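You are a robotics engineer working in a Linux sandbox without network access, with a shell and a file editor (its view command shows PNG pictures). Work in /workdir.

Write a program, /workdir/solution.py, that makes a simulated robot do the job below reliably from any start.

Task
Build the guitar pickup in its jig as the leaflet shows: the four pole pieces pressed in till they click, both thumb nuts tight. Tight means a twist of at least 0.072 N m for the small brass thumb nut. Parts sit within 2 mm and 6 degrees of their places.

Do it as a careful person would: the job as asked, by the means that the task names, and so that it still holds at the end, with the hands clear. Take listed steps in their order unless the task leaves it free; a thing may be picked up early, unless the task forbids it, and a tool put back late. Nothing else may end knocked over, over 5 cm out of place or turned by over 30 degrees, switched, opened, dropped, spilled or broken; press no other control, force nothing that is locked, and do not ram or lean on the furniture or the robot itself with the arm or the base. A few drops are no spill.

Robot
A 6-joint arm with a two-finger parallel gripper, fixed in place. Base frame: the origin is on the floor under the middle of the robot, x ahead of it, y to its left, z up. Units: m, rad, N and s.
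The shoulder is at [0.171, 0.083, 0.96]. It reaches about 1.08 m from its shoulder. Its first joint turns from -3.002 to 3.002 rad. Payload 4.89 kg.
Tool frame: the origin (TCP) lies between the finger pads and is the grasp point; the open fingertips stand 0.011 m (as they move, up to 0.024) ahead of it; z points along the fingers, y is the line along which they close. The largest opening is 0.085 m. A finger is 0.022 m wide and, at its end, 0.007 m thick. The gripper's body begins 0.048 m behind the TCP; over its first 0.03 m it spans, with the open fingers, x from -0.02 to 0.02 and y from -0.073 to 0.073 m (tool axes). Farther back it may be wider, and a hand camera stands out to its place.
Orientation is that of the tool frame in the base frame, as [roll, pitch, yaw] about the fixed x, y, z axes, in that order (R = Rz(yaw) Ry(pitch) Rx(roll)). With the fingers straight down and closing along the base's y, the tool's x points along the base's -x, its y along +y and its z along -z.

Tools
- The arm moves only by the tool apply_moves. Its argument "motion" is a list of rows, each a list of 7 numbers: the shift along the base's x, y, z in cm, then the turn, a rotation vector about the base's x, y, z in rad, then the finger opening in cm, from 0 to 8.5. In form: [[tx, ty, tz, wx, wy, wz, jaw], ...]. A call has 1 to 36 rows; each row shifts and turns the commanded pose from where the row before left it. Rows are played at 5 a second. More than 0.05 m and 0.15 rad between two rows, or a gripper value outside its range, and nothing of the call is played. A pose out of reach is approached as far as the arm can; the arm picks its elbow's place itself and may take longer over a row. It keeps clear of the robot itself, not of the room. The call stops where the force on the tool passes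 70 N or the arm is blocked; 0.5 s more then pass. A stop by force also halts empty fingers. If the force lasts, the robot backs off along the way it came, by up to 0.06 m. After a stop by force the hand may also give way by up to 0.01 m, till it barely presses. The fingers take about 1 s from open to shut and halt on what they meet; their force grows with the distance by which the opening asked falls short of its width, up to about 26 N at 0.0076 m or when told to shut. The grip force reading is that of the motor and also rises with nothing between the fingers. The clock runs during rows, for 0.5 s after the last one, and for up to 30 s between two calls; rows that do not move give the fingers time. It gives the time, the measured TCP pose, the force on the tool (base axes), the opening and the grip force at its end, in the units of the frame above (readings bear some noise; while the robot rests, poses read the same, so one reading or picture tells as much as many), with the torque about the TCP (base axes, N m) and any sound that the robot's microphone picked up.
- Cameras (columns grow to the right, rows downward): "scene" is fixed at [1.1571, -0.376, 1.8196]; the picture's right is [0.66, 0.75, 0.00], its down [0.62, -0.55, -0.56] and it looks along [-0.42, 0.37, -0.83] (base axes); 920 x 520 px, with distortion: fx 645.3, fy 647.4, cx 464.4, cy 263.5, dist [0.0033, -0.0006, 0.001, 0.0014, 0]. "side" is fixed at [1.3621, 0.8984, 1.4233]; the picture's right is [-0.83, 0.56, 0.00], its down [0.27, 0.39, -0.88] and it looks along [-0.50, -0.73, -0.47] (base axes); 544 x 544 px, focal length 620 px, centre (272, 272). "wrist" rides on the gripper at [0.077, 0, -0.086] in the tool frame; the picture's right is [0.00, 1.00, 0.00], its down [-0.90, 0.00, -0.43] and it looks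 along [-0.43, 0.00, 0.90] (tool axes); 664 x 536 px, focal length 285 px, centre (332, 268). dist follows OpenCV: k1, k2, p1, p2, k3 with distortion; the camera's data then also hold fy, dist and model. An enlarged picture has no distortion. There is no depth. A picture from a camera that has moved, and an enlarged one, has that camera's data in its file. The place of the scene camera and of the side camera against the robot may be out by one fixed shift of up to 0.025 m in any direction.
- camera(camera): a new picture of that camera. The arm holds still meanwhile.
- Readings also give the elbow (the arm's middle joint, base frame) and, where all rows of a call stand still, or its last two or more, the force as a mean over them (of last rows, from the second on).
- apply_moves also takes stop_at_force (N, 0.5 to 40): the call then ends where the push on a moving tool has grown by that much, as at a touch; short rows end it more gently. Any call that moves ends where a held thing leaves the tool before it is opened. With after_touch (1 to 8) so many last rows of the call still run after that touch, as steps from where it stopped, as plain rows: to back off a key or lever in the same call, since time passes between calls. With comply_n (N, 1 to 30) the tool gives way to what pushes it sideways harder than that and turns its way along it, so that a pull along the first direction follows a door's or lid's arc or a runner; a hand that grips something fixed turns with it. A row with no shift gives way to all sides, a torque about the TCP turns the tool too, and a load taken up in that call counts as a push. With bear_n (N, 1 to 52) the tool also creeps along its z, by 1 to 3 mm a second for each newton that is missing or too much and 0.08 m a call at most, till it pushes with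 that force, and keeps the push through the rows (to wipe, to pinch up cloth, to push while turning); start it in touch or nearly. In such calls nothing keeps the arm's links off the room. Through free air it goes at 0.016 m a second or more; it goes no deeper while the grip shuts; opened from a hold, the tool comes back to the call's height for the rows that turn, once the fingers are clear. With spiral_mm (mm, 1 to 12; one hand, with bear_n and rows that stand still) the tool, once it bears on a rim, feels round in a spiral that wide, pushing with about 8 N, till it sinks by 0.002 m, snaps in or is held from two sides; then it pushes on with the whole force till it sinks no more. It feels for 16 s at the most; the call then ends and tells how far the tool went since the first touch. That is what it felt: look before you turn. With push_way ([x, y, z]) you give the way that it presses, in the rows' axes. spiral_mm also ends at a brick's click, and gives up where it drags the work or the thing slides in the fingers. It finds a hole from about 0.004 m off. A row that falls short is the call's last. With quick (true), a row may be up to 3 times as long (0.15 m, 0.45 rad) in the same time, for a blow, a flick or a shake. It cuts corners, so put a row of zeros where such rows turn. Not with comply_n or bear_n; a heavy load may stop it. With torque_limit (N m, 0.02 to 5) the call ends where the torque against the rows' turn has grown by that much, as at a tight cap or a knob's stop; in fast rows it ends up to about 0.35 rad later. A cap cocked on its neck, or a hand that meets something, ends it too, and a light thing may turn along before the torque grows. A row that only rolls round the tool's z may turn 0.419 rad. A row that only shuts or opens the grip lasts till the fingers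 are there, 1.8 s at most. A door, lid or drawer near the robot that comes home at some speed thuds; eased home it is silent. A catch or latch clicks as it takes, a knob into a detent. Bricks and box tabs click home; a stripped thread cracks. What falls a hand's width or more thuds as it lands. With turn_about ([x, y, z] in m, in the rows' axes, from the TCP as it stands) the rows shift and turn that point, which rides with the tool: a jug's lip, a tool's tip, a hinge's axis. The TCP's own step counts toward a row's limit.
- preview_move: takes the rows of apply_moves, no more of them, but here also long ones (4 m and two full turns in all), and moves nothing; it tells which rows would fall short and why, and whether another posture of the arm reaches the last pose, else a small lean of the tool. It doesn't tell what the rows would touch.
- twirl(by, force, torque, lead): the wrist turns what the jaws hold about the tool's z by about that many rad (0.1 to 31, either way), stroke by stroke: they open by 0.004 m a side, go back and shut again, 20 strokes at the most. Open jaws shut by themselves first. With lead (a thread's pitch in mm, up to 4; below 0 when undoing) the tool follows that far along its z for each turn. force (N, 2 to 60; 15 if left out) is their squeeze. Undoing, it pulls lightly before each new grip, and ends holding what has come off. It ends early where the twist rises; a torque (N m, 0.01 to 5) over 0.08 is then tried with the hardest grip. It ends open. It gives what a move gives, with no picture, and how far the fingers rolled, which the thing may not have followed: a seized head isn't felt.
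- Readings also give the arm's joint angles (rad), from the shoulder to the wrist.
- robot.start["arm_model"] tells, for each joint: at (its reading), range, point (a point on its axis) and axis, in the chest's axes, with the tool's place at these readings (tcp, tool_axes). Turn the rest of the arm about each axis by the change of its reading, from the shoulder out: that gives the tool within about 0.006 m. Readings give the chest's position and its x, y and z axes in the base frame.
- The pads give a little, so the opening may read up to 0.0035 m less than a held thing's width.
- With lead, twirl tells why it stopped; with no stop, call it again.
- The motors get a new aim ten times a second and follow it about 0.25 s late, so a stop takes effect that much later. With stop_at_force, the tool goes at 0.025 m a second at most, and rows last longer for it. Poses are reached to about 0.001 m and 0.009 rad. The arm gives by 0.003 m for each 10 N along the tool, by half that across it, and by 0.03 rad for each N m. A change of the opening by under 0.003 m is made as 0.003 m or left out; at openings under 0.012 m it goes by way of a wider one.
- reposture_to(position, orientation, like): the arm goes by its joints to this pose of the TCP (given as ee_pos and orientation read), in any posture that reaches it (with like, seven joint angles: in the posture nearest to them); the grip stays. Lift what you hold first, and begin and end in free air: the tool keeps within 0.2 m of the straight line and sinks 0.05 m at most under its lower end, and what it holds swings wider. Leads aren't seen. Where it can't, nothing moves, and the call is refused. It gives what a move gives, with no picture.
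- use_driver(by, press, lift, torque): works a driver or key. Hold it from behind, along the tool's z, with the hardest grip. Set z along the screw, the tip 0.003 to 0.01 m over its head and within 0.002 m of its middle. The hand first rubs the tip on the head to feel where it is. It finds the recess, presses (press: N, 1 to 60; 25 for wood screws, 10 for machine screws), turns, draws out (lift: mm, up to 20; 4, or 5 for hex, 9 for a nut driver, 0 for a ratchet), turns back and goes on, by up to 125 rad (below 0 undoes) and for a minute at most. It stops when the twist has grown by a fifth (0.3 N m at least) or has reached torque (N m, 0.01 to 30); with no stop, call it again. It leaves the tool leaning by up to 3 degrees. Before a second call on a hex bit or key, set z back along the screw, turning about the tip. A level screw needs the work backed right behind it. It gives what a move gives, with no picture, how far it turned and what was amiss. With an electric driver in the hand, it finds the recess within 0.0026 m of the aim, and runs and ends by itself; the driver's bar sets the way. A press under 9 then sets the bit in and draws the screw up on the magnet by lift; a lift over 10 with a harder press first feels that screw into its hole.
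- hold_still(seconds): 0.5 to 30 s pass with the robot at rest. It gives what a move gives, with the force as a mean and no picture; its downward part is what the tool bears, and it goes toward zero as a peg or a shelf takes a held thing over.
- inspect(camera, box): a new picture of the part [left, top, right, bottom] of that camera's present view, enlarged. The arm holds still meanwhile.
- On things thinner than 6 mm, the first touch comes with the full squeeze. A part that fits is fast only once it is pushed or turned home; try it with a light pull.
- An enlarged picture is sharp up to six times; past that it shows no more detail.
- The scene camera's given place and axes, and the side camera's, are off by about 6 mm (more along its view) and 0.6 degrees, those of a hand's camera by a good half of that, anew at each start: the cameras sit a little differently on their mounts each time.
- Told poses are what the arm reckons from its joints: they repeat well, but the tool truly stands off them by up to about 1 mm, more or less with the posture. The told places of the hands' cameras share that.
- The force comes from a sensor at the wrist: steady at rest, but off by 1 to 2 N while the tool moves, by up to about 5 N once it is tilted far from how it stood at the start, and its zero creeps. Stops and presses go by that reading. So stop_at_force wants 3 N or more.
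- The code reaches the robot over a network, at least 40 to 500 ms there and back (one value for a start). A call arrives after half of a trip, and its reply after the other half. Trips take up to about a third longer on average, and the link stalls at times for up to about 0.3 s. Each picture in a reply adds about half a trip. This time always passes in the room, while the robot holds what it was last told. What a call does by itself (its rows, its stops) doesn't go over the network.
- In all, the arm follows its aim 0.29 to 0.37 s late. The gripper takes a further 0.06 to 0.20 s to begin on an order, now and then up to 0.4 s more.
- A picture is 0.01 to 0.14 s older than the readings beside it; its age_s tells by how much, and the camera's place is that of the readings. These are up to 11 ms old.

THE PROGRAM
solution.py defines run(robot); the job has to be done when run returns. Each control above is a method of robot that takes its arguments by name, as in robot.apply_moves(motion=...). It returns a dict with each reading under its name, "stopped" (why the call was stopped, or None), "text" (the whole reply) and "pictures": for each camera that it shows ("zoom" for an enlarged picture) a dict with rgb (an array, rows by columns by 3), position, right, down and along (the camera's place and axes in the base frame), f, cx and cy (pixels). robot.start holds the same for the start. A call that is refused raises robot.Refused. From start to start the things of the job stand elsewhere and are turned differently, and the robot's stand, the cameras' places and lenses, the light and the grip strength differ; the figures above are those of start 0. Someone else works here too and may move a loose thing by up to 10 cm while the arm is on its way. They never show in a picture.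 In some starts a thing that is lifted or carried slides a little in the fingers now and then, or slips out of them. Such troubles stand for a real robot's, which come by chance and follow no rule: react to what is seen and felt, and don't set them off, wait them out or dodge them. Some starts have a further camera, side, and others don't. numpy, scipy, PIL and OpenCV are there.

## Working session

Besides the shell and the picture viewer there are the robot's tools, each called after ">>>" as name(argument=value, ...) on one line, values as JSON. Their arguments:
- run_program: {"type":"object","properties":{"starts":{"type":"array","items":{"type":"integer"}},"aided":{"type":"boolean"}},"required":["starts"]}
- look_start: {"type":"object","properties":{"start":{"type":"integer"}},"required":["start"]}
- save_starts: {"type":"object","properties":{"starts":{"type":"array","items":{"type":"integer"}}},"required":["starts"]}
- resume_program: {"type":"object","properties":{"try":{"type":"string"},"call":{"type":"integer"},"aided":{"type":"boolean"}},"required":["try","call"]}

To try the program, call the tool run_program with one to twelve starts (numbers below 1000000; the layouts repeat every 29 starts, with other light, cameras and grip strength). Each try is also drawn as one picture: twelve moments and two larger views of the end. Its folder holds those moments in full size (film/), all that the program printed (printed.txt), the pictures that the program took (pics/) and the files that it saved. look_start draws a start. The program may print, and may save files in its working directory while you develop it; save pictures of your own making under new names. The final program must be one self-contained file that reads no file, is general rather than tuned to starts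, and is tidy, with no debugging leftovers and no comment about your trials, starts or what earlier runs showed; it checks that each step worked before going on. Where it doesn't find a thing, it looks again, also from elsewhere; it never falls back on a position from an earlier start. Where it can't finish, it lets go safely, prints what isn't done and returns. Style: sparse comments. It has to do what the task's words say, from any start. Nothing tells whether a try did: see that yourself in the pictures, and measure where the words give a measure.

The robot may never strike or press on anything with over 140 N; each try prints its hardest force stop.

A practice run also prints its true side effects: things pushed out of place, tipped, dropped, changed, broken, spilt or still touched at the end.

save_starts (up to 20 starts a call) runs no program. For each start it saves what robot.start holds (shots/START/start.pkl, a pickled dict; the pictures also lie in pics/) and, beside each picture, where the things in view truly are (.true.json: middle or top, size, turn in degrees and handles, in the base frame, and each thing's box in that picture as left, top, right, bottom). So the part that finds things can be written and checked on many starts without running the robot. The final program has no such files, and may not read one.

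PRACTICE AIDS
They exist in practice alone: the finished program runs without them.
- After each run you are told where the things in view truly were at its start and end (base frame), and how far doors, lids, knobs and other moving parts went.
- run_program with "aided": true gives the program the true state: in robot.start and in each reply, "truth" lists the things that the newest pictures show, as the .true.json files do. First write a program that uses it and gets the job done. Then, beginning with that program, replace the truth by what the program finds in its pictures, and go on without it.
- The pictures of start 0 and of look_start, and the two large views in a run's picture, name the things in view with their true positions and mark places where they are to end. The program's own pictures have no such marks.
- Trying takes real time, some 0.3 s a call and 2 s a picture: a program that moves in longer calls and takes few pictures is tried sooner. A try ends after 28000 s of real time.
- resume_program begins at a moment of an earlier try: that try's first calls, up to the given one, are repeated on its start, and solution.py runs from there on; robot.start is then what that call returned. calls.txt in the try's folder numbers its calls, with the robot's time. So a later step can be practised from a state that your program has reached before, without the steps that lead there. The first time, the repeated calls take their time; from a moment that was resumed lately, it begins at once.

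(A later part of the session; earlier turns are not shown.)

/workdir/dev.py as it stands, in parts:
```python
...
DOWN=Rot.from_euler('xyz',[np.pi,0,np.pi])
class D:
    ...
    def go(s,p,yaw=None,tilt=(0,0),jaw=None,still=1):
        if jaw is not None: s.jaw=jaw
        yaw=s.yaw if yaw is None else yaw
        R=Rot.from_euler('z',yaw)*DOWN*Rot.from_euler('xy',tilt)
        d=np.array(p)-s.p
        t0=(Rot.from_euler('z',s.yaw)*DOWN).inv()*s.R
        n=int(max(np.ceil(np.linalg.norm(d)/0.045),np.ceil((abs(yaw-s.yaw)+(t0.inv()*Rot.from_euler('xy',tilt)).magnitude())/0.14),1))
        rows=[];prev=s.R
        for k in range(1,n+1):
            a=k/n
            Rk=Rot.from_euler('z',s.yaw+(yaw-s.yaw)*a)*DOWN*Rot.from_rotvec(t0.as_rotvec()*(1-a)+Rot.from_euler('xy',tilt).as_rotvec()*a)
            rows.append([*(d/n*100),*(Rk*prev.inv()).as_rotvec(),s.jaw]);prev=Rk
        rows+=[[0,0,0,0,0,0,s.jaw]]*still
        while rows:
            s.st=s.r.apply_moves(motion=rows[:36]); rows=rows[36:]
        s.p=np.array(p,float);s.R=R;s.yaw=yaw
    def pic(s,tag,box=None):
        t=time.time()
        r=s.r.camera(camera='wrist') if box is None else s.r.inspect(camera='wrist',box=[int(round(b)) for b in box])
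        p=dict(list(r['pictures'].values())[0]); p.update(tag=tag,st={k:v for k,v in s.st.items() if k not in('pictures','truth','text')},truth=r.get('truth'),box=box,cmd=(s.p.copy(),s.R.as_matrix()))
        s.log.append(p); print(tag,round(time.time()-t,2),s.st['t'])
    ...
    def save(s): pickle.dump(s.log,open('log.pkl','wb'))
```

```bash
cd /workdir; cat > cal1.py <<'E'
import pickle,numpy as np,cv2,sys,time,itertools
from scipy.spatial.transform import Rotation as Rot
np.set_printoptions(precision=2,suppress=True,linewidth=170)
L=pickle.load(open(sys.argv[1],'rb'))
a=np.arctan2(.4297,.903); Rm=np.array([[0,1,0],[-np.cos(a),0,-np.sin(a)],[-np.sin(a),0,np.cos(a)]]).T
for l in L[:12]+L[14:22]+L[-11:]:
    Rc=Rot.from_matrix(np.array([l['right'],l['down'],l['along']]).T).as_matrix(); Rt=Rc@Rm.T
    p=l['position']-Rt@[.0769,0,-.0854]
    R=Rot.from_euler('xyz',l['st']['orientation'])
    print(l['tag'],'cam-read',(p-l['st']['ee_pos'])*1000,(Rot.from_matrix(Rt)*R.inv()).as_rotvec()*1000,'cam-cmd',(p-l['cmd'][0])*1000,Rot.from_matrix(Rt@l['cmd'][1].T).as_rotvec()*1000,l['st']['finger_gap'])
E
python3 cal1.py runs/007_start1/log.pkl | sed 's/  */ /g'
python3 -c "
import pickle,cv2,numpy as np
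L=pickle.load(open('runs/007_start1/log.pkl','rb'))
F=[l['rgb'][...,::-1] for l in L if l['tag'].startswith('fing')]
cv2.imwrite('tmp/a.png',np.vstack([np.hstack([F[0],F[4],F[9]]),np.hstack([F[1],F[5],F[10]])]))"
```

```text
cal cam-read [ 0.25 -0.27 0.14] [-1.42 -0.54 -1.24] cam-cmd [ 0.15 0.23 -0.06] [-1.82 -0.54 -2.84] 0.0853
calz cam-read [ 0.19 -0.29 0.39] [-1.65 -1.12 -1.15] cam-cmd [0.09 0.21 0.19] [-2.06 -1.12 -2.74] 0.0853
cal cam-read [ 0.18 -0.49 -0.11] [-0.92 2.05 1.13] cam-cmd [0.55 0.81 0.09] [ 0.09 -3.54 1.53] 0.0853
calz cam-read [ 0.1 -0.49 -0.21] [-0.9 2.19 1.46] cam-cmd [ 0.46 0.81 -0.01] [ 0.11 -3.4 1.86] 0.0853
cal cam-read [ 0.03 -0.32 0.07] [-0.97 2.05 0.95] cam-cmd [0.12 0.88 0.17] [-3.01 -2.92 1.35] 0.0853
calz cam-read [ 0.03 -0.34 0.07] [-0.92 2.18 1.28] cam-cmd [0.11 0.86 0.17] [-2.96 -2.8 1.69] 0.0853
cal cam-read [ 0.14 -0.5 -0.27] [-1.54 0.56 -1.4 ] cam-cmd [ 1.41 2.4 -0.27] [-3.53 2.15 -0.81] 0.0853
calz cam-read [ 0.08 -0.49 -0.16] [-1.45 0.55 -1.87] cam-cmd [ 1.34 2.41 -0.16] [-3.44 2.15 -1.28] 0.0853
cal cam-read [ 0.14 0.13 -0.01] [-2.41 0.39 0.39] cam-cmd [ 1.27 2.23 -0.11] [-1.33 4.35 -6.02] 0.0853
calz cam-read [ 0.11 0.05 -0.01] [-2.49 0.32 0.93] cam-cmd [ 1.24 2.16 -0.11] [-1.41 4.28 -5.49] 0.0853
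calz cam-read [ 0.26 -0.15 -0.2 ] [-1.78 0.87 -0.15] cam-cmd [0.86 2.35 0.3 ] [ 0.63 2.87 -0.56] 0.0853
calz cam-read [ 0.22 -0.7 -0.03] [-1.13 1.47 -0.79] cam-cmd [0.92 1. 0.27] [ 0.46 2.47 -6.38] 0.0853
base cam-read [-0.21 -0.69 0.12] [-0.54 1.3 -0.05] cam-cmd [-2.31 2.01 -0.58] [ 83.41 -96.28 12.59] 0.0853
coil cam-read [-0.13 -0.26 0.08] [-0.75 1.73 -0.69] cam-cmd [-1.83 1.44 -0.82] [ 83.17 -95.88 11.95] 0.0853
fibre cam-read [ 0.16 -0.54 0.08] [-0.69 -0.28 -0.56] cam-cmd [-1.74 2.06 -1.02] [ 83.22 -95.88 12.08] 0.0853
cover cam-read [ 0.04 -0.71 -0.23] [-0.64 0.7 -0.27] cam-cmd [-1.76 1.39 -1.03] [ 83.3 -96.89 12.41] 0.0853
ring cam-read [-0.26 -0.44 0.05] [-1.58 2.02 -0.85] cam-cmd [-1.66 1.26 -1.15] [ 82.34 -95.59 11.82] 0.0853
nut cam-read [ 0.23 -0.07 -0.36] [-0.76 0.14 -0.79] cam-cmd [-1.57 2.23 -1.16] [ 83.14 -95.48 11.84] 0.0853
rack cam-read [ 0.19 -0.75 0. ] [-1.2 1.41 -0.22] cam-cmd [-1.31 1.85 -1. ] [ 82.74 -96.17 12.46] 0.0853
jig cam-read [-0.25 -0.55 -0.14] [-0.99 -0.11 -0.36] cam-cmd [-1.55 1.55 -1.34] [ 82.93 -95.7 12.29] 0.0853
fing cam-read [-0.08 -0.58 -0.3 ] [-1.58 -0.46 0.5 ] cam-cmd [-11.28 -1.68 -0.6 ] [ 79.38 -94.03 12.97] 0.0853
fingz cam-read [-0.08 -0.58 -0.4 ] [-1.58 -0.46 0.5 ] cam-cmd [-11.28 -1.68 -0.7 ] [ 79.38 -94.03 12.97] 0.0853
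fing cam-read [-0.08 -0.57 -0.3 ] [-1.58 -0.46 0.55] cam-cmd [-11.28 -1.67 -0.6 ] [ 79.38 -94.03 13.02] 0.0605
fing cam-read [-0.08 -0.57 -0.4 ] [-1.58 -0.46 0.55] cam-cmd [-11.28 -1.67 -0.7 ] [ 79.38 -94.03 13.02] 0.0464
fing cam-read [-0.08 -0.57 -0.3 ] [-1.58 -0.46 0.55] cam-cmd [-11.28 -1.67 -0.6 ] [ 79.38 -94.03 13.02] 0.0304
fingz cam-read [-0.08 -0.57 -0.3 ] [-1.58 -0.46 0.55] cam-cmd [-11.28 -1.67 -0.6 ] [ 79.38 -94.03 13.02] 0.0304
fing cam-read [-0.08 -0.58 -0.3 ] [-1.58 -0.46 0.5 ] cam-cmd [-11.28 -1.68 -0.6 ] [ 79.38 -94.03 12.97] 0.0225
fing cam-read [-0.08 -0.57 -0.3 ] [-1.58 -0.46 0.55] cam-cmd [-11.28 -1.67 -0.6 ] [ 79.38 -94.03 13.02] 0.0145
fing cam-read [-0.08 -0.57 -0.3 ] [-1.58 -0.46 0.55] cam-cmd [-11.28 -1.67 -0.6 ] [ 79.38 -94.03 13.02] 0.0067
fing cam-read [-0.08 -0.57 -0.3 ] [-1.58 -0.46 0.55] cam-cmd [-11.28 -1.67 -0.6 ] [ 79.38 -94.03 13.02] 0.0
fingz cam-read [-0.08 -0.57 -0.4 ] [-1.58 -0.46 0.55] cam-cmd [-11.28 -1.67 -0.7 ] [ 79.38 -94.03 13.02] 0.0
```

View /workdir/tmp/a.png

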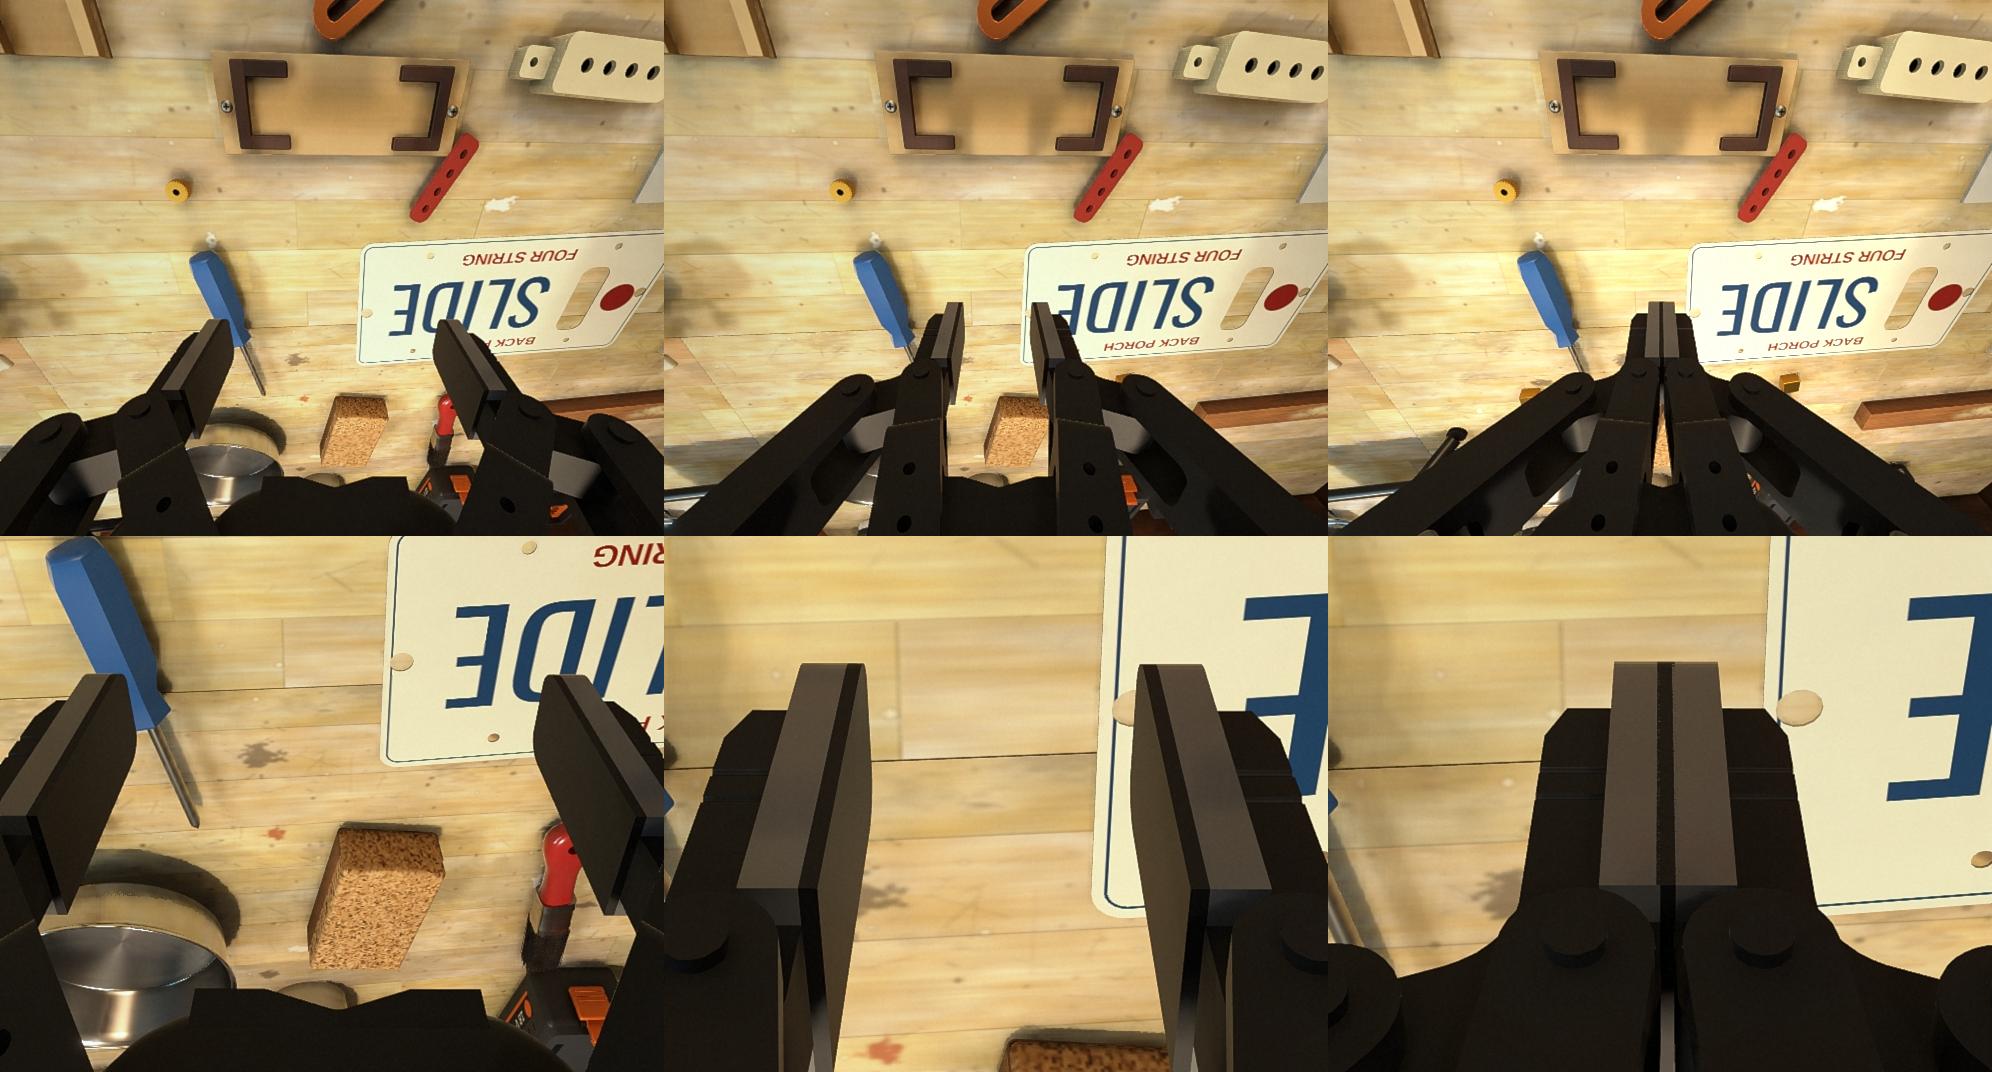

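```bash
cd /workdir; cat > solution.py <<'E'
import sys; sys.path.insert(0,'/workdir')
from dev import *
def run(robot):
    d=D(robot)
    d.go([0.6,0,1.2])
    jig=np.array([0.85,-0.085,0.865])
    d.go(jig+[0,0,0.1],1.57,jaw=3)
    c=jig+[0,0,0.045]
    d.go(c)
    rng=np.random.default_rng(1)
    for i in range(36):
        d.go(c+rng.uniform(-.002,.002,3),still=(0,1,3)[i%3]); d.pic('n',[332-110,120,332+110,298])
    d.go(jig+[0,0,0.1],0)
    for p in ([0.95,-0.1,0.9],[0.98,-0.1,0.9],[0.95,-0.1,0.96]):
        r=robot.preview_move(motion=[[*((np.array(p)-d.p)*100),0,0,0,3]]); print(r['text'])
    d.go([0.99,-0.05,0.96]); print(d.st['text'], d.st['stopped'])
    d.save()
E
```

```text
(no output)
```

>>> run_program(starts=[1])

```text
start 1: the program ran to its end; ended at 71 s after 80 calls; force stops 0; side effects: none; picture: runs/008_start1/film.png
truly, at the start (base frame, m): studded base plate middle [0.731, 0.053, 0.885], turned 77.0 degrees; copper coil middle [0.801, -0.074, 0.865], turned -54.0 degrees; red fibre plate middle [0.906, -0.008, 0.866], turned -27.0 degrees; cream pickup cover middle [0.835, 0.08, 0.871], turned -93.0 degrees; wooden mounting ring middle [0.753, -0.236, 0.87], turned -88.0 degrees; steel pole piece middle [0.75, -0.031, 0.877], turned -90.0 degrees; steel pole piece middle [0.75, -0.067, 0.877], turned -90.0 degrees; steel pole piece middle [0.75, -0.103, 0.877], turned -90.0 degrees; steel pole piece middle [0.75, -0.139, 0.877], turned -90.0 degrees; small brass thumb nut middle [0.912, -0.198, 0.867], turned -169.0 degrees; small brass thumb nut middle [0.703, -0.347, 0.867], turned 110.0 degrees
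truly, at the end (base frame, m): studded base plate middle [0.731, 0.053, 0.885], turned 77.0 degrees; copper coil middle [0.801, -0.074, 0.865], turned -54.0 degrees; red fibre plate middle [0.906, -0.008, 0.866], turned -27.0 degrees; cream pickup cover middle [0.835, 0.08, 0.871], turned -93.0 degrees; wooden mounting ring middle [0.753, -0.236, 0.87], turned -88.0 degrees; steel pole piece middle [0.75, -0.031, 0.877], turned -90.0 degrees; steel pole piece middle [0.75, -0.067, 0.877], turned -90.0 degrees; steel pole piece middle [0.75, -0.103, 0.877], turned -90.0 degrees; steel pole piece middle [0.75, -0.139, 0.877], turned -90.0 degrees; small brass thumb nut middle [0.912, -0.198, 0.867], turned -169.0 degrees; small brass thumb nut middle [0.703, -0.347, 0.867], turned 110.0 degrees; cross-head screwdriver middle [1.05, -0.177, 0.872], turned 10.0 degrees; tin face plate middle [1.03, 0.09, 0.86], turned -88.0 degrees; bench dog middle [1.145, 0.07, 0.849], turned -80.0 degrees; sanding block middle [1.22, -0.06, 0.875], turned -10.0 degrees; paint brush middle [1.25, 0.07, 0.868], turned 5.0 degrees
truly, parts that move: outer bass tuning key turns from 0 (shut) to 360 (open) degrees: 0 at the start, 0 to 0 on the way, 0 at the end; outer treble tuning key turns from 0 (shut) to 360 (open) degrees: -0 at the start, -0 to -0 on the way, -0 at the end
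n 0.85 9.1
n 0.66 10.6
n 0.96 12.5
n 0.68 13.8
n 0.65 15.3
n 0.79 17.2
n 1.0 18.6
n 0.65 20.1
n 0.68 22.1
n 0.89 23.4
n 0.8 24.9
n 0.76 26.9
n 0.76 28.2
n 1.19 29.7
n 0.76 31.8
n 0.78 33.0
n 0.83 34.5
n 0.84 36.5
n 0.76 37.8
n 0.78 39.4
n 0.97 41.2
n 0.8 42.5
n 0.74 44.0
n 0.77 46.0
n 1.09 47.3
n 0.81 48.8
n 0.9 50.6
n 0.78 52.0
n 1.23 53.5
n 0.72 55.5
n 0.81 56.8
n 0.77 58.3
n 0.72 60.3
n 0.76 61.6
n 0.86 63.0
n 0.91 65.0
every row is in reach
would fall short: row 1 (row 1: joint 3 at its end (1 is at the shoulder); short by 0.024 m and 0.0 rad; no clear posture reaches the last pose from here; it does with the tool turned by [0.367, -0.367, 0.0] rad about the base axes)
would fall short: row 1 (row 1: joint 3 at its end (1 is at the shoulder); short by 0.005 m and 0.0 rad; no clear posture reaches the last pose from here; it does with the tool turned by [0.0, -0.262, 0.0] rad about the base axes)
t: 70.9
ee_pos: [0.9484, -0.0598, 0.9608]
orientation: [3.141, 0.002, -3.136]
force: [-0.1, -0.1, -0.2]
moment: [0.01, -0.01, 0.0]
finger_gap: 0.0304
finger_force: 0.1
joint angles: [-0.218, 1.239, 0.0, 0.063, 1.304, 1.571, -0.223]
elbow: [0.454, -0.08, 1.098]
out of reach, approached as far as the arm can: row 3 (row 3: joint 3 at its end (1 is at the shoulder); short by 0.007 m and 0.0 rad)
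joints allow a turn about the tool's z of: [3.142, -2.793]
chest position: [-0.0001, 0.0001, 0.9598]
chest axes: [[1.0, 0.0001, 0.0], [-0.0001, 1.0, 0.0], [0.0, 0.0, 1.0]] None
```

```bash
cd /workdir; cat > cal2.py <<'E'
import pickle,numpy as np,cv2,sys
from scipy.spatial.transform import Rotation as Rot
np.set_printoptions(precision=3,suppress=True,linewidth=170)
L=pickle.load(open(sys.argv[1],'rb'))
a=np.arctan2(.4297,.903); Rm=np.array([[0,1,0],[-np.cos(a),0,-np.sin(a)],[-np.sin(a),0,np.cos(a)]]).T
def ortho(l,c,R,z=0.866):
    xs=0.85+(np.arange(400)-200)*1e-4; ys=-0.085+(np.arange(800)-400)*1e-4
    X,Y=np.meshgrid(xs,ys); P=np.stack([X,Y,np.full_like(X,z)],-1)-c; q=P@R
    return cv2.remap(l['rgb'][...,1].astype(np.float32),(l['f']*q[...,0]/q[...,2]+l['cx']-.5).astype(np.float32),(l['f']*q[...,1]/q[...,2]+l['cy']-.5).astype(np.float32),cv2.INTER_LINEAR)
def poses(l):
    Rc=Rot.from_matrix(np.array([l['right'],l['down'],l['along']]).T).as_matrix()
    R=Rot.from_euler('xyz',l['st']['orientation']).as_matrix(); m=np.array([.0769,0,-.0854])
    return {'cam':(l['position'],Rc),'read':(l['st']['ee_pos']+R@m,R@Rm),'cmd':(l['cmd'][0]+l['cmd'][1]@m,l['cmd'][1]@Rm)}
D={}
for k in ('cam','read','cmd'):
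    O=[ortho(l,*poses(l)[k]) for l in L]
    cv2.imwrite('tmp/a.png',np.hstack(O[:3]))
    def hp(o): return cv2.GaussianBlur(o,(0,0),1.5)-cv2.GaussianBlur(o,(0,0),6)
    d=[]
    for o in O:
        r=cv2.matchTemplate(hp(o),hp(O[0])[40:-40,40:-40],cv2.TM_CCOEFF_NORMED); y,x=np.unravel_index(r.argmax(),r.shape)
        sx=(r[y,x-1]-r[y,x+1])/2/(r[y,x-1]+r[y,x+1]-2*r[y,x]); sy=(r[y-1,x]-r[y+1,x])/2/(r[y-1,x]+r[y+1,x]-2*r[y,x])
        d.append([(x+sx-40)*.1,(y+sy-40)*.1])
    d=np.array(d); d-=d.mean(0); D[k]=d; print(k,d.std(0),[d[i::3].std(0) for i in range(3)])
for a,b in (('cam','read'),('cam','cmd'),('read','cmd')): print(a,b,[np.corrcoef(D[a][:,i],D[b][:,i])[0,1].round(2) for i in range(2)],((D[a]+D[b])/2).std(0))
print(((D['cam']+D['read']+D['cmd'])/3).std(0))
E
python3 cal2.py runs/008_start1/log.pkl
```

```text
[ WARN:0@0.625] global loadsave.cpp:1063 imwrite_ Unsupported depth image for selected encoder is fallbacked to CV_8U.
Traceback (most recent call last):
  File "/workdir/cal2.py", line 22, in <module>
    sx=(r[y,x-1]-r[y,x+1])/2/(r[y,x-1]+r[y,x+1]-2*r[y,x]); sy=(r[y-1,x]-r[y+1,x])/2/(r[y-1,x]+r[y+1,x]-2*r[y,x])
                 ~^^^^^^^
IndexError: index 81 is out of bounds for axis 1 with size 81
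```

```bash
cd /workdir; sed -i 's/xs=0.85+(np.arange(400)-200)\*1e-4; ys=-0.085+(np.arange(800)-400)\*1e-4/xs=0.867+(np.arange(640)-320)*1e-4; ys=-0.145+(np.arange(460)-230)*1e-4/; s/z=0.866/z=0.871/' cal2.py; python3 cal2.py runs/008_start1/log.pkl 2>&1 | tail -8; python3 -c "
import cv2,glob,numpy as np
a=cv2.imread('tmp/a.png');b=cv2.imread(sorted(glob.glob('runs/008_start1/pics/*zoom.png'))[0])
cv2.imwrite('tmp/a.png',np.hstack([a[:,:640],b[:460]]))"
```

```text
[ WARN:0@0.500] global loadsave.cpp:1063 imwrite_ Unsupported depth image for selected encoder is fallbacked to CV_8U.
cam [0.136 0.112] [array([0.13 , 0.108]), array([0.129, 0.106]), array([0.126, 0.12 ])]
read [0.147 0.112] [array([0.142, 0.118]), array([0.129, 0.088]), array([0.145, 0.122])]
cmd [0.347 0.293] [array([0.349, 0.285]), array([0.32 , 0.306]), array([0.321, 0.265])]
cam read [np.float64(0.26), np.float64(0.02)] [0.112 0.08 ]
cam cmd [np.float64(0.17), np.float64(-0.24)] [0.197 0.144]
read cmd [np.float64(0.17), np.float64(0.21)] [0.199 0.168]
[0.151 0.11 ]
```

View /workdir/tmp/a.png

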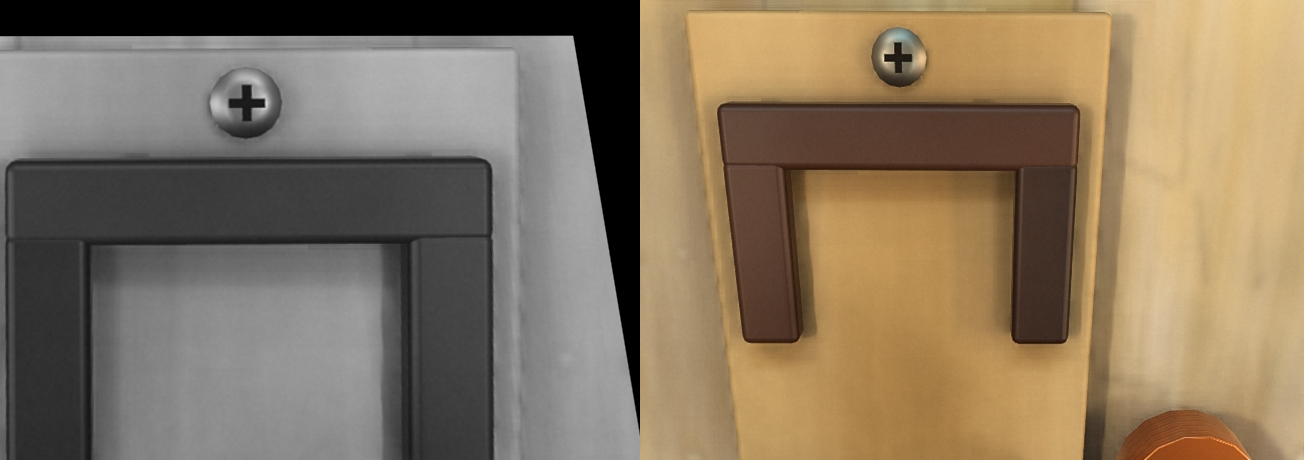

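```bash
cd /workdir
cat > solution.py <<'E'
import sys; sys.path.insert(0,'/workdir')
from dev import *
def run(robot):
    d=D(robot)
    d.go([0.58,d.p[1]*0.7,1.2],still=0)
    for y in ((-0.17,0,0.17) if d.p[1]<0 else (0.17,0,-0.17)):
        d.go([0.72,y,1.2],tilt=(0,-0.12),still=0); d.pic('high')
    T={(t['name'],tuple(t['centre'])):t for l in d.log for t in l['truth']}
    rack=np.mean([t['centre'] for t in T.values() if 'pole' in t['name']],0)
    jig=rack+[0.1,0,0]
    d.go([0.72,jig[1],1.15],still=0)
    for dy in (-0.2,-0.09,0.02,0.12):
        d.go([jig[0]-0.02,jig[1]+dy,1.02],still=0); d.pic('mid',[332-221,0,332+221,357])
    d.go([jig[0]-0.02,jig[1],1.02],still=0)
    d.pic('fingz',[332-190,230,332+190,536])
    d.go(d.p,jaw=0,still=5); d.pic('fingz',[332-83,270,332+83,404])
    for yaw in (-1.5,1.5):
        d.go([jig[0]-0.03,jig[1]+0.03*np.sign(yaw),0.98],yaw,jaw=8.5,still=0); d.pic('yaw',[332-221,0,332+221,357])
    d.save()
E
sed -i 's/; print(tag,round(time.time()-t,2),s.st\[.t.\])//' dev.py
sed -i "s/s.st=s.r.apply_moves(motion=rows\[:36\]); rows=rows\[36:\]/s.st=s.r.apply_moves(motion=rows[:36]); rows=rows[36:]\n            if 'reach' in s.st['text'] or s.st['stopped']: print('SHORT',p)/" dev.py
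python3 -c "
from dev import *
print((DOWN*Rot.from_euler('xy',(0,-0.12))).apply([0,0,1]))"
```

```text
[ 1.19712207e-01  1.06923475e-16 -9.92808636e-01]
```

>>> run_program(starts=[29,30,31,32,33,34,35,36], aided=true)

```text
start 29: the program ran to its end; ended at 33 s after 24 calls; force stops 0; side effects: none; picture: runs/009_start29/film.png
truly, at the start (base frame, m): studded base plate middle [0.814, 0.177, 0.875], turned 89.0 degrees; copper coil middle [0.723, 0.175, 0.865], turned -7.0 degrees; red fibre plate middle [0.851, -0.103, 0.868], turned 58.0 degrees; cream pickup cover middle [0.906, 0.199, 0.871], turned 46.0 degrees; wooden mounting ring middle [0.721, -0.118, 0.871], turned -90.0 degrees; steel pole piece middle [0.75, 0.119, 0.877], turned -90.0 degrees; steel pole piece middle [0.75, 0.083, 0.877], turned -90.0 degrees; steel pole piece middle [0.75, 0.047, 0.877], turned -90.0 degrees; steel pole piece middle [0.75, 0.011, 0.877], turned -90.0 degrees; small brass thumb nut middle [0.835, -0.213, 0.867], turned -14.0 degrees; small brass thumb nut middle [0.801, -0.248, 0.867], turned 121.0 degrees; pickup leaflet middle [0.812, 0.495, 0.993], turned -96.0 degrees
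truly, at the end (base frame, m): studded base plate middle [0.814, 0.177, 0.875], turned 89.0 degrees; copper coil middle [0.723, 0.175, 0.865], turned -7.0 degrees; red fibre plate middle [0.851, -0.103, 0.868], turned 58.0 degrees; cream pickup cover middle [0.906, 0.199, 0.871], turned 46.0 degrees; wooden mounting ring middle [0.721, -0.118, 0.871], turned -90.0 degrees; steel pole piece middle [0.75, 0.119, 0.877], turned -90.0 degrees; steel pole piece middle [0.75, 0.083, 0.877], turned -90.0 degrees; steel pole piece middle [0.75, 0.047, 0.877], turned -90.0 degrees; steel pole piece middle [0.75, 0.011, 0.877], turned -90.0 degrees; small brass thumb nut middle [0.835, -0.213, 0.867], turned -14.0 degrees; small brass thumb nut middle [0.801, -0.248, 0.867], turned 121.0 degrees; cross-head screwdriver middle [1.05, -0.027, 0.872], turned 10.0 degrees; tin face plate middle [1.03, 0.24, 0.86], turned -88.0 degrees; outer bass string post middle [0.991, -0.226, 0.923], turned to 0.0 degrees (shut 0.0, open 360.0); outer bass tuning key middle [0.964, -0.234, 0.896], turned to 0.0 degrees (shut 0.0, open 360.0); bench dog middle [1.145, 0.22, 0.849], turned -80.0 degrees
truly, parts that move: outer bass string post turns from 0 (shut) to 360 (open) degrees: 0 at the start, 0 to 0 on the way, 0 at the end; outer bass tuning key turns from 0 (shut) to 360 (open) degrees: 0 at the start, 0 to 0 on the way, 0 at the end; outer treble string post turns from 0 (shut) to 360 (open) degrees: -0 at the start, -0 to -0 on the way, -0 at the end; inner bass string post turns from 0 (shut) to 360 (open) degrees: 0 at the start, 0 to 0 on the way, 0 at the end; inner bass tuning key turns from 0 (shut) to 360 (open) degrees: 0 at the start, 0 to 0 on the way, 0 at the end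; outer treble tuning key turns from 0 (shut) to 360 (open) degrees: -0 at the start, -0 to -0 on the way, -0 at the end

start 30: the program ran to its end; ended at 31 s after 24 calls; force stops 0; side effects: none; picture: runs/009_start30/film.png
truly, at the start (base frame, m): studded base plate middle [0.731, 0.053, 0.885], turned 77.0 degrees; copper coil middle [0.801, -0.074, 0.865], turned -54.0 degrees; red fibre plate middle [0.906, -0.008, 0.866], turned -27.0 degrees; cream pickup cover middle [0.835, 0.08, 0.871], turned -93.0 degrees; wooden mounting ring middle [0.753, -0.236, 0.87], turned -88.0 degrees; steel pole piece middle [0.75, -0.031, 0.877], turned -90.0 degrees; steel pole piece middle [0.75, -0.067, 0.877], turned -90.0 degrees; steel pole piece middle [0.75, -0.103, 0.877], turned -90.0 degrees; steel pole piece middle [0.75, -0.139, 0.877], turned -90.0 degrees; small brass thumb nut middle [0.912, -0.198, 0.867], turned -169.0 degrees; small brass thumb nut middle [0.703, -0.347, 0.867], turned 110.0 degrees
truly, at the end (base frame, m): studded base plate middle [0.731, 0.053, 0.885], turned 77.0 degrees; copper coil middle [0.801, -0.074, 0.865], turned -54.0 degrees; red fibre plate middle [0.906, -0.008, 0.866], turned -27.0 degrees; cream pickup cover middle [0.835, 0.08, 0.871], turned -93.0 degrees; wooden mounting ring middle [0.753, -0.236, 0.87], turned -88.0 degrees; steel pole piece middle [0.75, -0.031, 0.877], turned -90.0 degrees; steel pole piece middle [0.75, -0.067, 0.877], turned -90.0 degrees; steel pole piece middle [0.75, -0.103, 0.877], turned -90.0 degrees; steel pole piece middle [0.75, -0.139, 0.877], turned -90.0 degrees; small brass thumb nut middle [0.912, -0.198, 0.867], turned -169.0 degrees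; small brass thumb nut middle [0.703, -0.347, 0.867], turned 110.0 degrees; cross-head screwdriver middle [1.05, -0.177, 0.872], turned 10.0 degrees; tin face plate middle [1.03, 0.09, 0.86], turned -88.0 degrees; outer bass string post middle [0.991, -0.376, 0.923], turned to 0.0 degrees (shut 0.0, open 360.0); outer bass tuning key middle [0.964, -0.384, 0.896], turned to 0.0 degrees (shut 0.0, open 360.0); bench dog middle [1.145, 0.07, 0.849], turned -80.0 degrees
truly, parts that move: outer bass string post turns from 0 (shut) to 360 (open) degrees: 0 at the start, 0 to 0 on the way, 0 at the end; outer bass tuning key turns from 0 (shut) to 360 (open) degrees: 0 at the start, 0 to 0 on the way, 0 at the end; outer treble string post turns from 0 (shut) to 360 (open) degrees: -0 at the start, -0 to -0 on the way, -0 at the end; inner bass tuning key turns from 0 (shut) to 360 (open) degrees: 0 at the start, 0 to 0 on the way, 0 at the end; inner bass string post turns from 0 (shut) to 360 (open) degrees: 0 at the start, 0 to 0 on the way, 0 at the end; outer treble tuning key turns from 0 (shut) to 360 (open) degrees: -0 at the start, -0 to -0 on the way, -0 at the end

start 31: the program ran to its end; ended at 36 s after 24 calls; force stops 0; side effects: none; picture: runs/009_start31/film.png
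truly, at the start (base frame, m): studded base plate middle [0.597, 0.216, 0.875], turned -91.0 degrees; copper coil middle [0.694, 0.231, 0.865], turned -92.0 degrees; red fibre plate middle [0.771, 0.002, 0.874], turned 92.0 degrees; cream pickup cover middle [0.781, 0.221, 0.871], turned -46.0 degrees; wooden mounting ring middle [0.648, -0.117, 0.871], turned -88.0 degrees; steel pole piece middle [0.65, 0.119, 0.877], turned -90.0 degrees; steel pole piece middle [0.65, 0.083, 0.877], turned -90.0 degrees; steel pole piece middle [0.65, 0.047, 0.877], turned -90.0 degrees; steel pole piece middle [0.65, 0.011, 0.877], turned -90.0 degrees; small brass thumb nut middle [0.698, 0.048, 0.867], turned 166.0 degrees; small brass thumb nut middle [0.789, -0.134, 0.867], turned 74.0 degrees; pickup leaflet middle [0.709, 0.52, 0.993], turned -94.0 degrees
truly, at the end (base frame, m): studded base plate middle [0.597, 0.216, 0.875], turned -91.0 degrees; copper coil middle [0.694, 0.231, 0.865], turned -92.0 degrees; red fibre plate middle [0.771, 0.002, 0.874], turned 92.0 degrees; cream pickup cover middle [0.781, 0.221, 0.871], turned -46.0 degrees; wooden mounting ring middle [0.648, -0.117, 0.871], turned -88.0 degrees; steel pole piece middle [0.65, 0.119, 0.877], turned -90.0 degrees; steel pole piece middle [0.65, 0.083, 0.877], turned -90.0 degrees; steel pole piece middle [0.65, 0.047, 0.877], turned -90.0 degrees; steel pole piece middle [0.65, 0.011, 0.877], turned -90.0 degrees; small brass thumb nut middle [0.698, 0.048, 0.867], turned 166.0 degrees; small brass thumb nut middle [0.789, -0.134, 0.867], turned 74.0 degrees; cross-head screwdriver middle [0.95, -0.027, 0.872], turned 10.0 degrees; tin face plate middle [0.93, 0.24, 0.86], turned -88.0 degrees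; outer bass string post middle [0.891, -0.226, 0.923], turned to 0.0 degrees (shut 0.0, open 360.0); outer bass tuning key middle [0.864, -0.234, 0.896], turned to 0.0 degrees (shut 0.0, open 360.0); bench dog middle [1.045, 0.22, 0.849], turned -80.0 degrees
truly, parts that move: outer bass string post turns from 0 (shut) to 360 (open) degrees: 0 at the start, 0 to 0 on the way, 0 at the end; outer treble string post turns from 0 (shut) to 360 (open) degrees: -0 at the start, -0 to -0 on the way, -0 at the end; outer bass tuning key turns from 0 (shut) to 360 (open) degrees: 0 at the start, 0 to 0 on the way, 0 at the end; inner bass string post turns from 0 (shut) to 360 (open) degrees: 0 at the start, 0 to 0 on the way, 0 at the end; inner bass tuning key turns from 0 (shut) to 360 (open) degrees: 0 at the start, 0 to 0 on the way, 0 at the end; outer treble tuning key turns from 0 (shut) to 360 (open) degrees: -0 at the start, -0 to -0 on the way, -0 at the end

start 32: the program ran to its end; ended at 32 s after 24 calls; force stops 0; side effects: none; picture: runs/009_start32/film.png
truly, at the start (base frame, m): studded base plate middle [0.744, 0.194, 0.884], turned 98.0 degrees; copper coil middle [0.823, 0.215, 0.865], turned 93.0 degrees; red fibre plate middle [0.827, 0.108, 0.871], turned 125.0 degrees; cream pickup cover middle [0.899, 0.222, 0.871], turned 106.0 degrees; wooden mounting ring middle [0.72, -0.114, 0.871], turned -94.0 degrees; steel pole piece middle [0.75, 0.119, 0.877], turned -90.0 degrees; steel pole piece middle [0.75, 0.083, 0.877], turned -90.0 degrees; steel pole piece middle [0.75, 0.047, 0.877], turned -90.0 degrees; steel pole piece middle [0.75, 0.011, 0.877], turned -90.0 degrees; small brass thumb nut middle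 [0.78, -0.181, 0.867], turned -99.0 degrees; small brass thumb nut middle [0.796, 0.009, 0.867], turned -158.0 degrees
truly, at the end (base frame, m): studded base plate middle [0.744, 0.194, 0.884], turned 98.0 degrees; copper coil middle [0.823, 0.215, 0.865], turned 93.0 degrees; red fibre plate middle [0.827, 0.108, 0.871], turned 125.0 degrees; cream pickup cover middle [0.899, 0.222, 0.871], turned 106.0 degrees; wooden mounting ring middle [0.72, -0.114, 0.871], turned -94.0 degrees; steel pole piece middle [0.75, 0.119, 0.877], turned -90.0 degrees; steel pole piece middle [0.75, 0.083, 0.877], turned -90.0 degrees; steel pole piece middle [0.75, 0.047, 0.877], turned -90.0 degrees; steel pole piece middle [0.75, 0.011, 0.877], turned -90.0 degrees; small brass thumb nut middle [0.78, -0.181, 0.867], turned -99.0 degrees; small brass thumb nut middle [0.796, 0.009, 0.867], turned -158.0 degrees; cross-head screwdriver middle [1.05, -0.027, 0.872], turned 10.0 degrees; tin face plate middle [1.03, 0.24, 0.86], turned -88.0 degrees; bench dog middle [1.145, 0.22, 0.849], turned -80.0 degrees; bench dog middle [1.145, -0.08, 0.849], turned -90.0 degrees; sanding block middle [1.22, 0.09, 0.875], turned -10.0 degrees
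truly, parts that move: outer bass tuning key turns from 0 (shut) to 360 (open) degrees: 0 at the start, 0 to 0 on the way, 0 at the end; inner bass tuning key turns from 0 (shut) to 360 (open) degrees: 0 at the start, 0 to 0 on the way, 0 at the end; outer treble tuning key turns from 0 (shut) to 360 (open) degrees: -0 at the start, -0 to -0 on the way, -0 at the end; outer bass string post turns from 0 (shut) to 360 (open) degrees: 0 at the start, 0 to 0 on the way, 0 at the end; outer treble string post turns from 0 (shut) to 360 (open) degrees: -0 at the start, -0 to -0 on the way, -0 at the end; inner bass string post turns from 0 (shut) to 360 (open) degrees: 0 at the start, 0 to 0 on the way, 0 at the end

start 33: the program ran to its end; ended at 33 s after 24 calls; force stops 0; side effects: none; picture: runs/009_start33/film.png
truly, at the start (base frame, m): studded base plate middle [0.723, 0.189, 0.88], turned -176.0 degrees; copper coil middle [0.763, 0.257, 0.865], turned 94.0 degrees; red fibre plate middle [0.793, 0.035, 0.873], turned -141.0 degrees; cream pickup cover middle [0.843, 0.228, 0.871], turned -79.0 degrees; wooden mounting ring middle [0.705, -0.158, 0.869], turned -80.0 degrees; steel pole piece middle [0.7, 0.119, 0.877], turned -90.0 degrees; steel pole piece middle [0.7, 0.083, 0.877], turned -90.0 degrees; steel pole piece middle [0.7, 0.047, 0.877], turned -90.0 degrees; steel pole piece middle [0.7, 0.011, 0.877], turned -90.0 degrees; small brass thumb nut middle [0.825, -0.187, 0.867], turned 94.0 degrees; small brass thumb nut middle [0.648, 0.01, 0.867], turned 28.0 degrees
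truly, at the end (base frame, m): studded base plate middle [0.723, 0.189, 0.88], turned -176.0 degrees; copper coil middle [0.763, 0.257, 0.865], turned 94.0 degrees; red fibre plate middle [0.793, 0.035, 0.873], turned -141.0 degrees; cream pickup cover middle [0.843, 0.228, 0.871], turned -79.0 degrees; wooden mounting ring middle [0.705, -0.158, 0.869], turned -80.0 degrees; steel pole piece middle [0.7, 0.119, 0.877], turned -90.0 degrees; steel pole piece middle [0.7, 0.083, 0.877], turned -90.0 degrees; steel pole piece middle [0.7, 0.047, 0.877], turned -90.0 degrees; steel pole piece middle [0.7, 0.011, 0.877], turned -90.0 degrees; small brass thumb nut middle [0.825, -0.187, 0.867], turned 94.0 degrees; small brass thumb nut middle [0.648, 0.01, 0.867], turned 28.0 degrees; cross-head screwdriver middle [1.0, -0.027, 0.872], turned 10.0 degrees; tin face plate middle [0.98, 0.24, 0.86], turned -88.0 degrees; outer bass tuning key middle [0.913, -0.234, 0.896], turned to 0.0 degrees (shut 0.0, open 360.0); bench dog middle [1.095, 0.22, 0.849], turned -80.0 degrees; outer treble tuning key middle [0.993, -0.211, 0.896], turned to -0.0 degrees (shut 0.0, open 360.0)
truly, parts that move: outer bass tuning key turns from 0 (shut) to 360 (open) degrees: 0 at the start, 0 to 0 on the way, 0 at the end; inner bass tuning key turns from 0 (shut) to 360 (open) degrees: 0 at the start, 0 to 0 on the way, 0 at the end; outer treble tuning key turns from 0 (shut) to 360 (open) degrees: -0 at the start, -0 to -0 on the way, -0 at the end; inner treble tuning key turns from 0 (shut) to 360 (open) degrees: -0 at the start, -0 to -0 on the way, -0 at the end; outer bass string post turns from 0 (shut) to 360 (open) degrees: 0 at the start, 0 to 0 on the way, 0 at the end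; outer treble string post turns from 0 (shut) to 360 (open) degrees: -0 at the start, -0 to -0 on the way, -0 at the end; inner bass string post turns from 0 (shut) to 360 (open) degrees: 0 at the start, 0 to 0 on the way, 0 at the end

start 34: the program ran to its end; ended at 38 s after 24 calls; force stops 0; side effects: none; picture: runs/009_start34/film.png
truly, at the start (base frame, m): studded base plate middle [0.693, 0.085, 0.881], turned 71.0 degrees; copper coil middle [0.804, -0.084, 0.865], turned 101.0 degrees; red fibre plate middle [0.802, -0.253, 0.871], turned -85.0 degrees; cream pickup cover middle [0.874, -0.227, 0.871], turned 72.0 degrees; wooden mounting ring middle [0.735, -0.25, 0.872], turned -90.0 degrees; steel pole piece middle [0.75, -0.031, 0.877], turned -90.0 degrees; steel pole piece middle [0.75, -0.067, 0.877], turned -90.0 degrees; steel pole piece middle [0.75, -0.103, 0.877], turned -90.0 degrees; steel pole piece middle [0.75, -0.139, 0.877], turned -90.0 degrees; small brass thumb nut middle [0.69, -0.015, 0.867], turned 135.0 degrees; small brass thumb nut middle [0.792, -0.163, 0.867], turned -114.0 degrees
truly, at the end (base frame, m): studded base plate middle [0.693, 0.085, 0.881], turned 71.0 degrees; copper coil middle [0.804, -0.084, 0.865], turned 101.0 degrees; red fibre plate middle [0.802, -0.253, 0.871], turned -85.0 degrees; cream pickup cover middle [0.874, -0.227, 0.871], turned 72.0 degrees; wooden mounting ring middle [0.735, -0.25, 0.872], turned -90.0 degrees; steel pole piece middle [0.75, -0.031, 0.877], turned -90.0 degrees; steel pole piece middle [0.75, -0.067, 0.877], turned -90.0 degrees; steel pole piece middle [0.75, -0.103, 0.877], turned -90.0 degrees; steel pole piece middle [0.75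, -0.139, 0.877], turned -90.0 degrees; small brass thumb nut middle [0.69, -0.015, 0.867], turned 135.0 degrees; small brass thumb nut middle [0.792, -0.163, 0.867], turned -114.0 degrees; cross-head screwdriver middle [1.05, -0.177, 0.872], turned 10.0 degrees; tin face plate middle [1.03, 0.09, 0.86], turned -88.0 degrees; outer bass string post middle [0.991, -0.376, 0.923], turned to 0.0 degrees (shut 0.0, open 360.0); outer bass tuning key middle [0.963, -0.384, 0.896], turned to 0.0 degrees (shut 0.0, open 360.0); bench dog middle [1.145, 0.07, 0.849], turned -80.0 degrees
truly, parts that move: outer bass string post turns from 0 (shut) to 360 (open) degrees: 0 at the start, 0 to 0 on the way, 0 at the end; outer bass tuning key turns from 0 (shut) to 360 (open) degrees: 0 at the start, 0 to 0 on the way, 0 at the end; outer treble string post turns from 0 (shut) to 360 (open) degrees: -0 at the start, -0 to -0 on the way, -0 at the end; inner bass tuning key turns from 0 (shut) to 360 (open) degrees: 0 at the start, 0 to 0 on the way, 0 at the end; inner bass string post turns from 0 (shut) to 360 (open) degrees: 0 at the start, 0 to 0 on the way, 0 at the end; outer treble tuning key turns from 0 (shut) to 360 (open) degrees: -0 at the start, -0 to -0 on the way, -0 at the end

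start 35: the program ran to its end; ended at 41 s after 24 calls; force stops 0; side effects: none; picture: runs/009_start35/film.png
truly, at the start (base frame, m): studded base plate middle [0.76, 0.118, 0.883], turned 180.0 degrees; copper coil middle [0.797, 0.014, 0.865], turned -56.0 degrees; red fibre plate middle [0.874, 0.0, 0.874], turned 44.0 degrees; cream pickup cover middle [0.862, 0.137, 0.871], turned -92.0 degrees; wooden mounting ring middle [0.715, -0.214, 0.871], turned -93.0 degrees; steel pole piece middle [0.75, 0.019, 0.877], turned -90.0 degrees; steel pole piece middle [0.75, -0.017, 0.877], turned -90.0 degrees; steel pole piece middle [0.75, -0.053, 0.877], turned -90.0 degrees; steel pole piece middle [0.75, -0.089, 0.877], turned -90.0 degrees; small brass thumb nut middle [0.794, -0.107, 0.867], turned 81.0 degrees; small brass thumb nut middle [0.91, 0.085, 0.867], turned -147.0 degrees; pickup leaflet middle [0.835, 0.425, 0.993], turned -90.0 degrees
truly, at the end (base frame, m): studded base plate middle [0.76, 0.118, 0.883], turned 180.0 degrees; copper coil middle [0.797, 0.014, 0.865], turned -56.0 degrees; red fibre plate middle [0.874, 0.0, 0.874], turned 44.0 degrees; cream pickup cover middle [0.862, 0.137, 0.871], turned -92.0 degrees; wooden mounting ring middle [0.715, -0.214, 0.871], turned -93.0 degrees; steel pole piece middle [0.75, 0.019, 0.877], turned -90.0 degrees; steel pole piece middle [0.75, -0.017, 0.877], turned -90.0 degrees; steel pole piece middle [0.75, -0.053, 0.877], turned -90.0 degrees; steel pole piece middle [0.75, -0.089, 0.877], turned -90.0 degrees; small brass thumb nut middle [0.794, -0.107, 0.867], turned 81.0 degrees; small brass thumb nut middle [0.91, 0.085, 0.867], turned -147.0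 degrees; cross-head screwdriver middle [1.05, -0.127, 0.872], turned 10.0 degrees; tin face plate middle [1.03, 0.14, 0.86], turned -88.0 degrees; bench dog middle [1.145, 0.12, 0.849], turned -80.0 degrees; sanding block middle [1.22, -0.01, 0.875], turned -10.0 degrees; pickup leaflet middle [0.835, 0.425, 0.993], turned -90.0 degrees
truly, parts that move: outer bass tuning key turns from 0 (shut) to 360 (open) degrees: 0 at the start, 0 to 0 on the way, 0 at the end; inner bass tuning key turns from 0 (shut) to 360 (open) degrees: 0 at the start, 0 to 0 on the way, 0 at the end; outer treble tuning key turns from 0 (shut) to 360 (open) degrees: -0 at the start, -0 to -0 on the way, -0 at the end

start 36: the program ran to its end; ended at 33 s after 24 calls; force stops 0; side effects: none; picture: runs/009_start36/film.png
truly, at the start (base frame, m): studded base plate middle [0.696, 0.146, 0.884], turned 82.0 degrees; copper coil middle [0.797, 0.174, 0.865], turned -115.0 degrees; red fibre plate middle [0.829, -0.07, 0.869], turned 145.0 degrees; cream pickup cover middle [0.646, 0.016, 0.871], turned 97.0 degrees; wooden mounting ring middle [0.673, -0.165, 0.871], turned -90.0 degrees; steel pole piece middle [0.7, 0.069, 0.877], turned -90.0 degrees; steel pole piece middle [0.7, 0.033, 0.877], turned -90.0 degrees; steel pole piece middle [0.7, -0.003, 0.877], turned -90.0 degrees; steel pole piece middle [0.7, -0.039, 0.877], turned -90.0 degrees; small brass thumb nut middle [0.753, 0.0, 0.867], turned -19.0 degrees; small brass thumb nut middle [0.855, 0.114, 0.867], turned 1.0 degrees
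truly, at the end (base frame, m): studded base plate middle [0.696, 0.146, 0.884], turned 82.0 degrees; copper coil middle [0.797, 0.174, 0.865], turned -115.0 degrees; red fibre plate middle [0.829, -0.07, 0.869], turned 145.0 degrees; cream pickup cover middle [0.646, 0.016, 0.871], turned 97.0 degrees; wooden mounting ring middle [0.673, -0.165, 0.871], turned -90.0 degrees; steel pole piece middle [0.7, 0.069, 0.877], turned -90.0 degrees; steel pole piece middle [0.7, 0.033, 0.877], turned -90.0 degrees; steel pole piece middle [0.7, -0.003, 0.877], turned -90.0 degrees; steel pole piece middle [0.7, -0.039, 0.877], turned -90.0 degrees; small brass thumb nut middle [0.753, 0.0, 0.867], turned -19.0 degrees; small brass thumb nut middle [0.855, 0.114, 0.867], turned 1.0 degrees; cross-head screwdriver middle [1.0, -0.077, 0.872], turned 10.0 degrees; tin face plate middle [0.98, 0.19, 0.86], turned -88.0 degrees; outer bass tuning key middle [0.913, -0.284, 0.896], turned to 0.0 degrees (shut 0.0, open 360.0); bench dog middle [1.095, 0.17, 0.849], turned -80.0 degrees; outer treble tuning key middle [0.993, -0.261, 0.896], turned to -0.0 degrees (shut 0.0, open 360.0)
truly, parts that move: outer bass tuning key turns from 0 (shut) to 360 (open) degrees: 0 at the start, 0 to 0 on the way, 0 at the end; inner bass tuning key turns from 0 (shut) to 360 (open) degrees: 0 at the start, 0 to 0 on the way, 0 at the end; outer treble tuning key turns from 0 (shut) to 360 (open) degrees: -0 at the start, -0 to -0 on the way, -0 at the end; inner treble tuning key turns from 0 (shut) to 360 (open) degrees: -0 at the start, -0 to -0 on the way, -0 at the end; outer bass string post turns from 0 (shut) to 360 (open) degrees: 0 at the start, 0 to 0 on the way, 0 at the end;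 outer treble string post turns from 0 (shut) to 360 (open) degrees: -0 at the start, -0 to -0 on the way, -0 at the end; inner bass string post turns from 0 (shut) to 360 (open) degrees: 0 at the start, 0 to 0 on the way, 0 at the end
```

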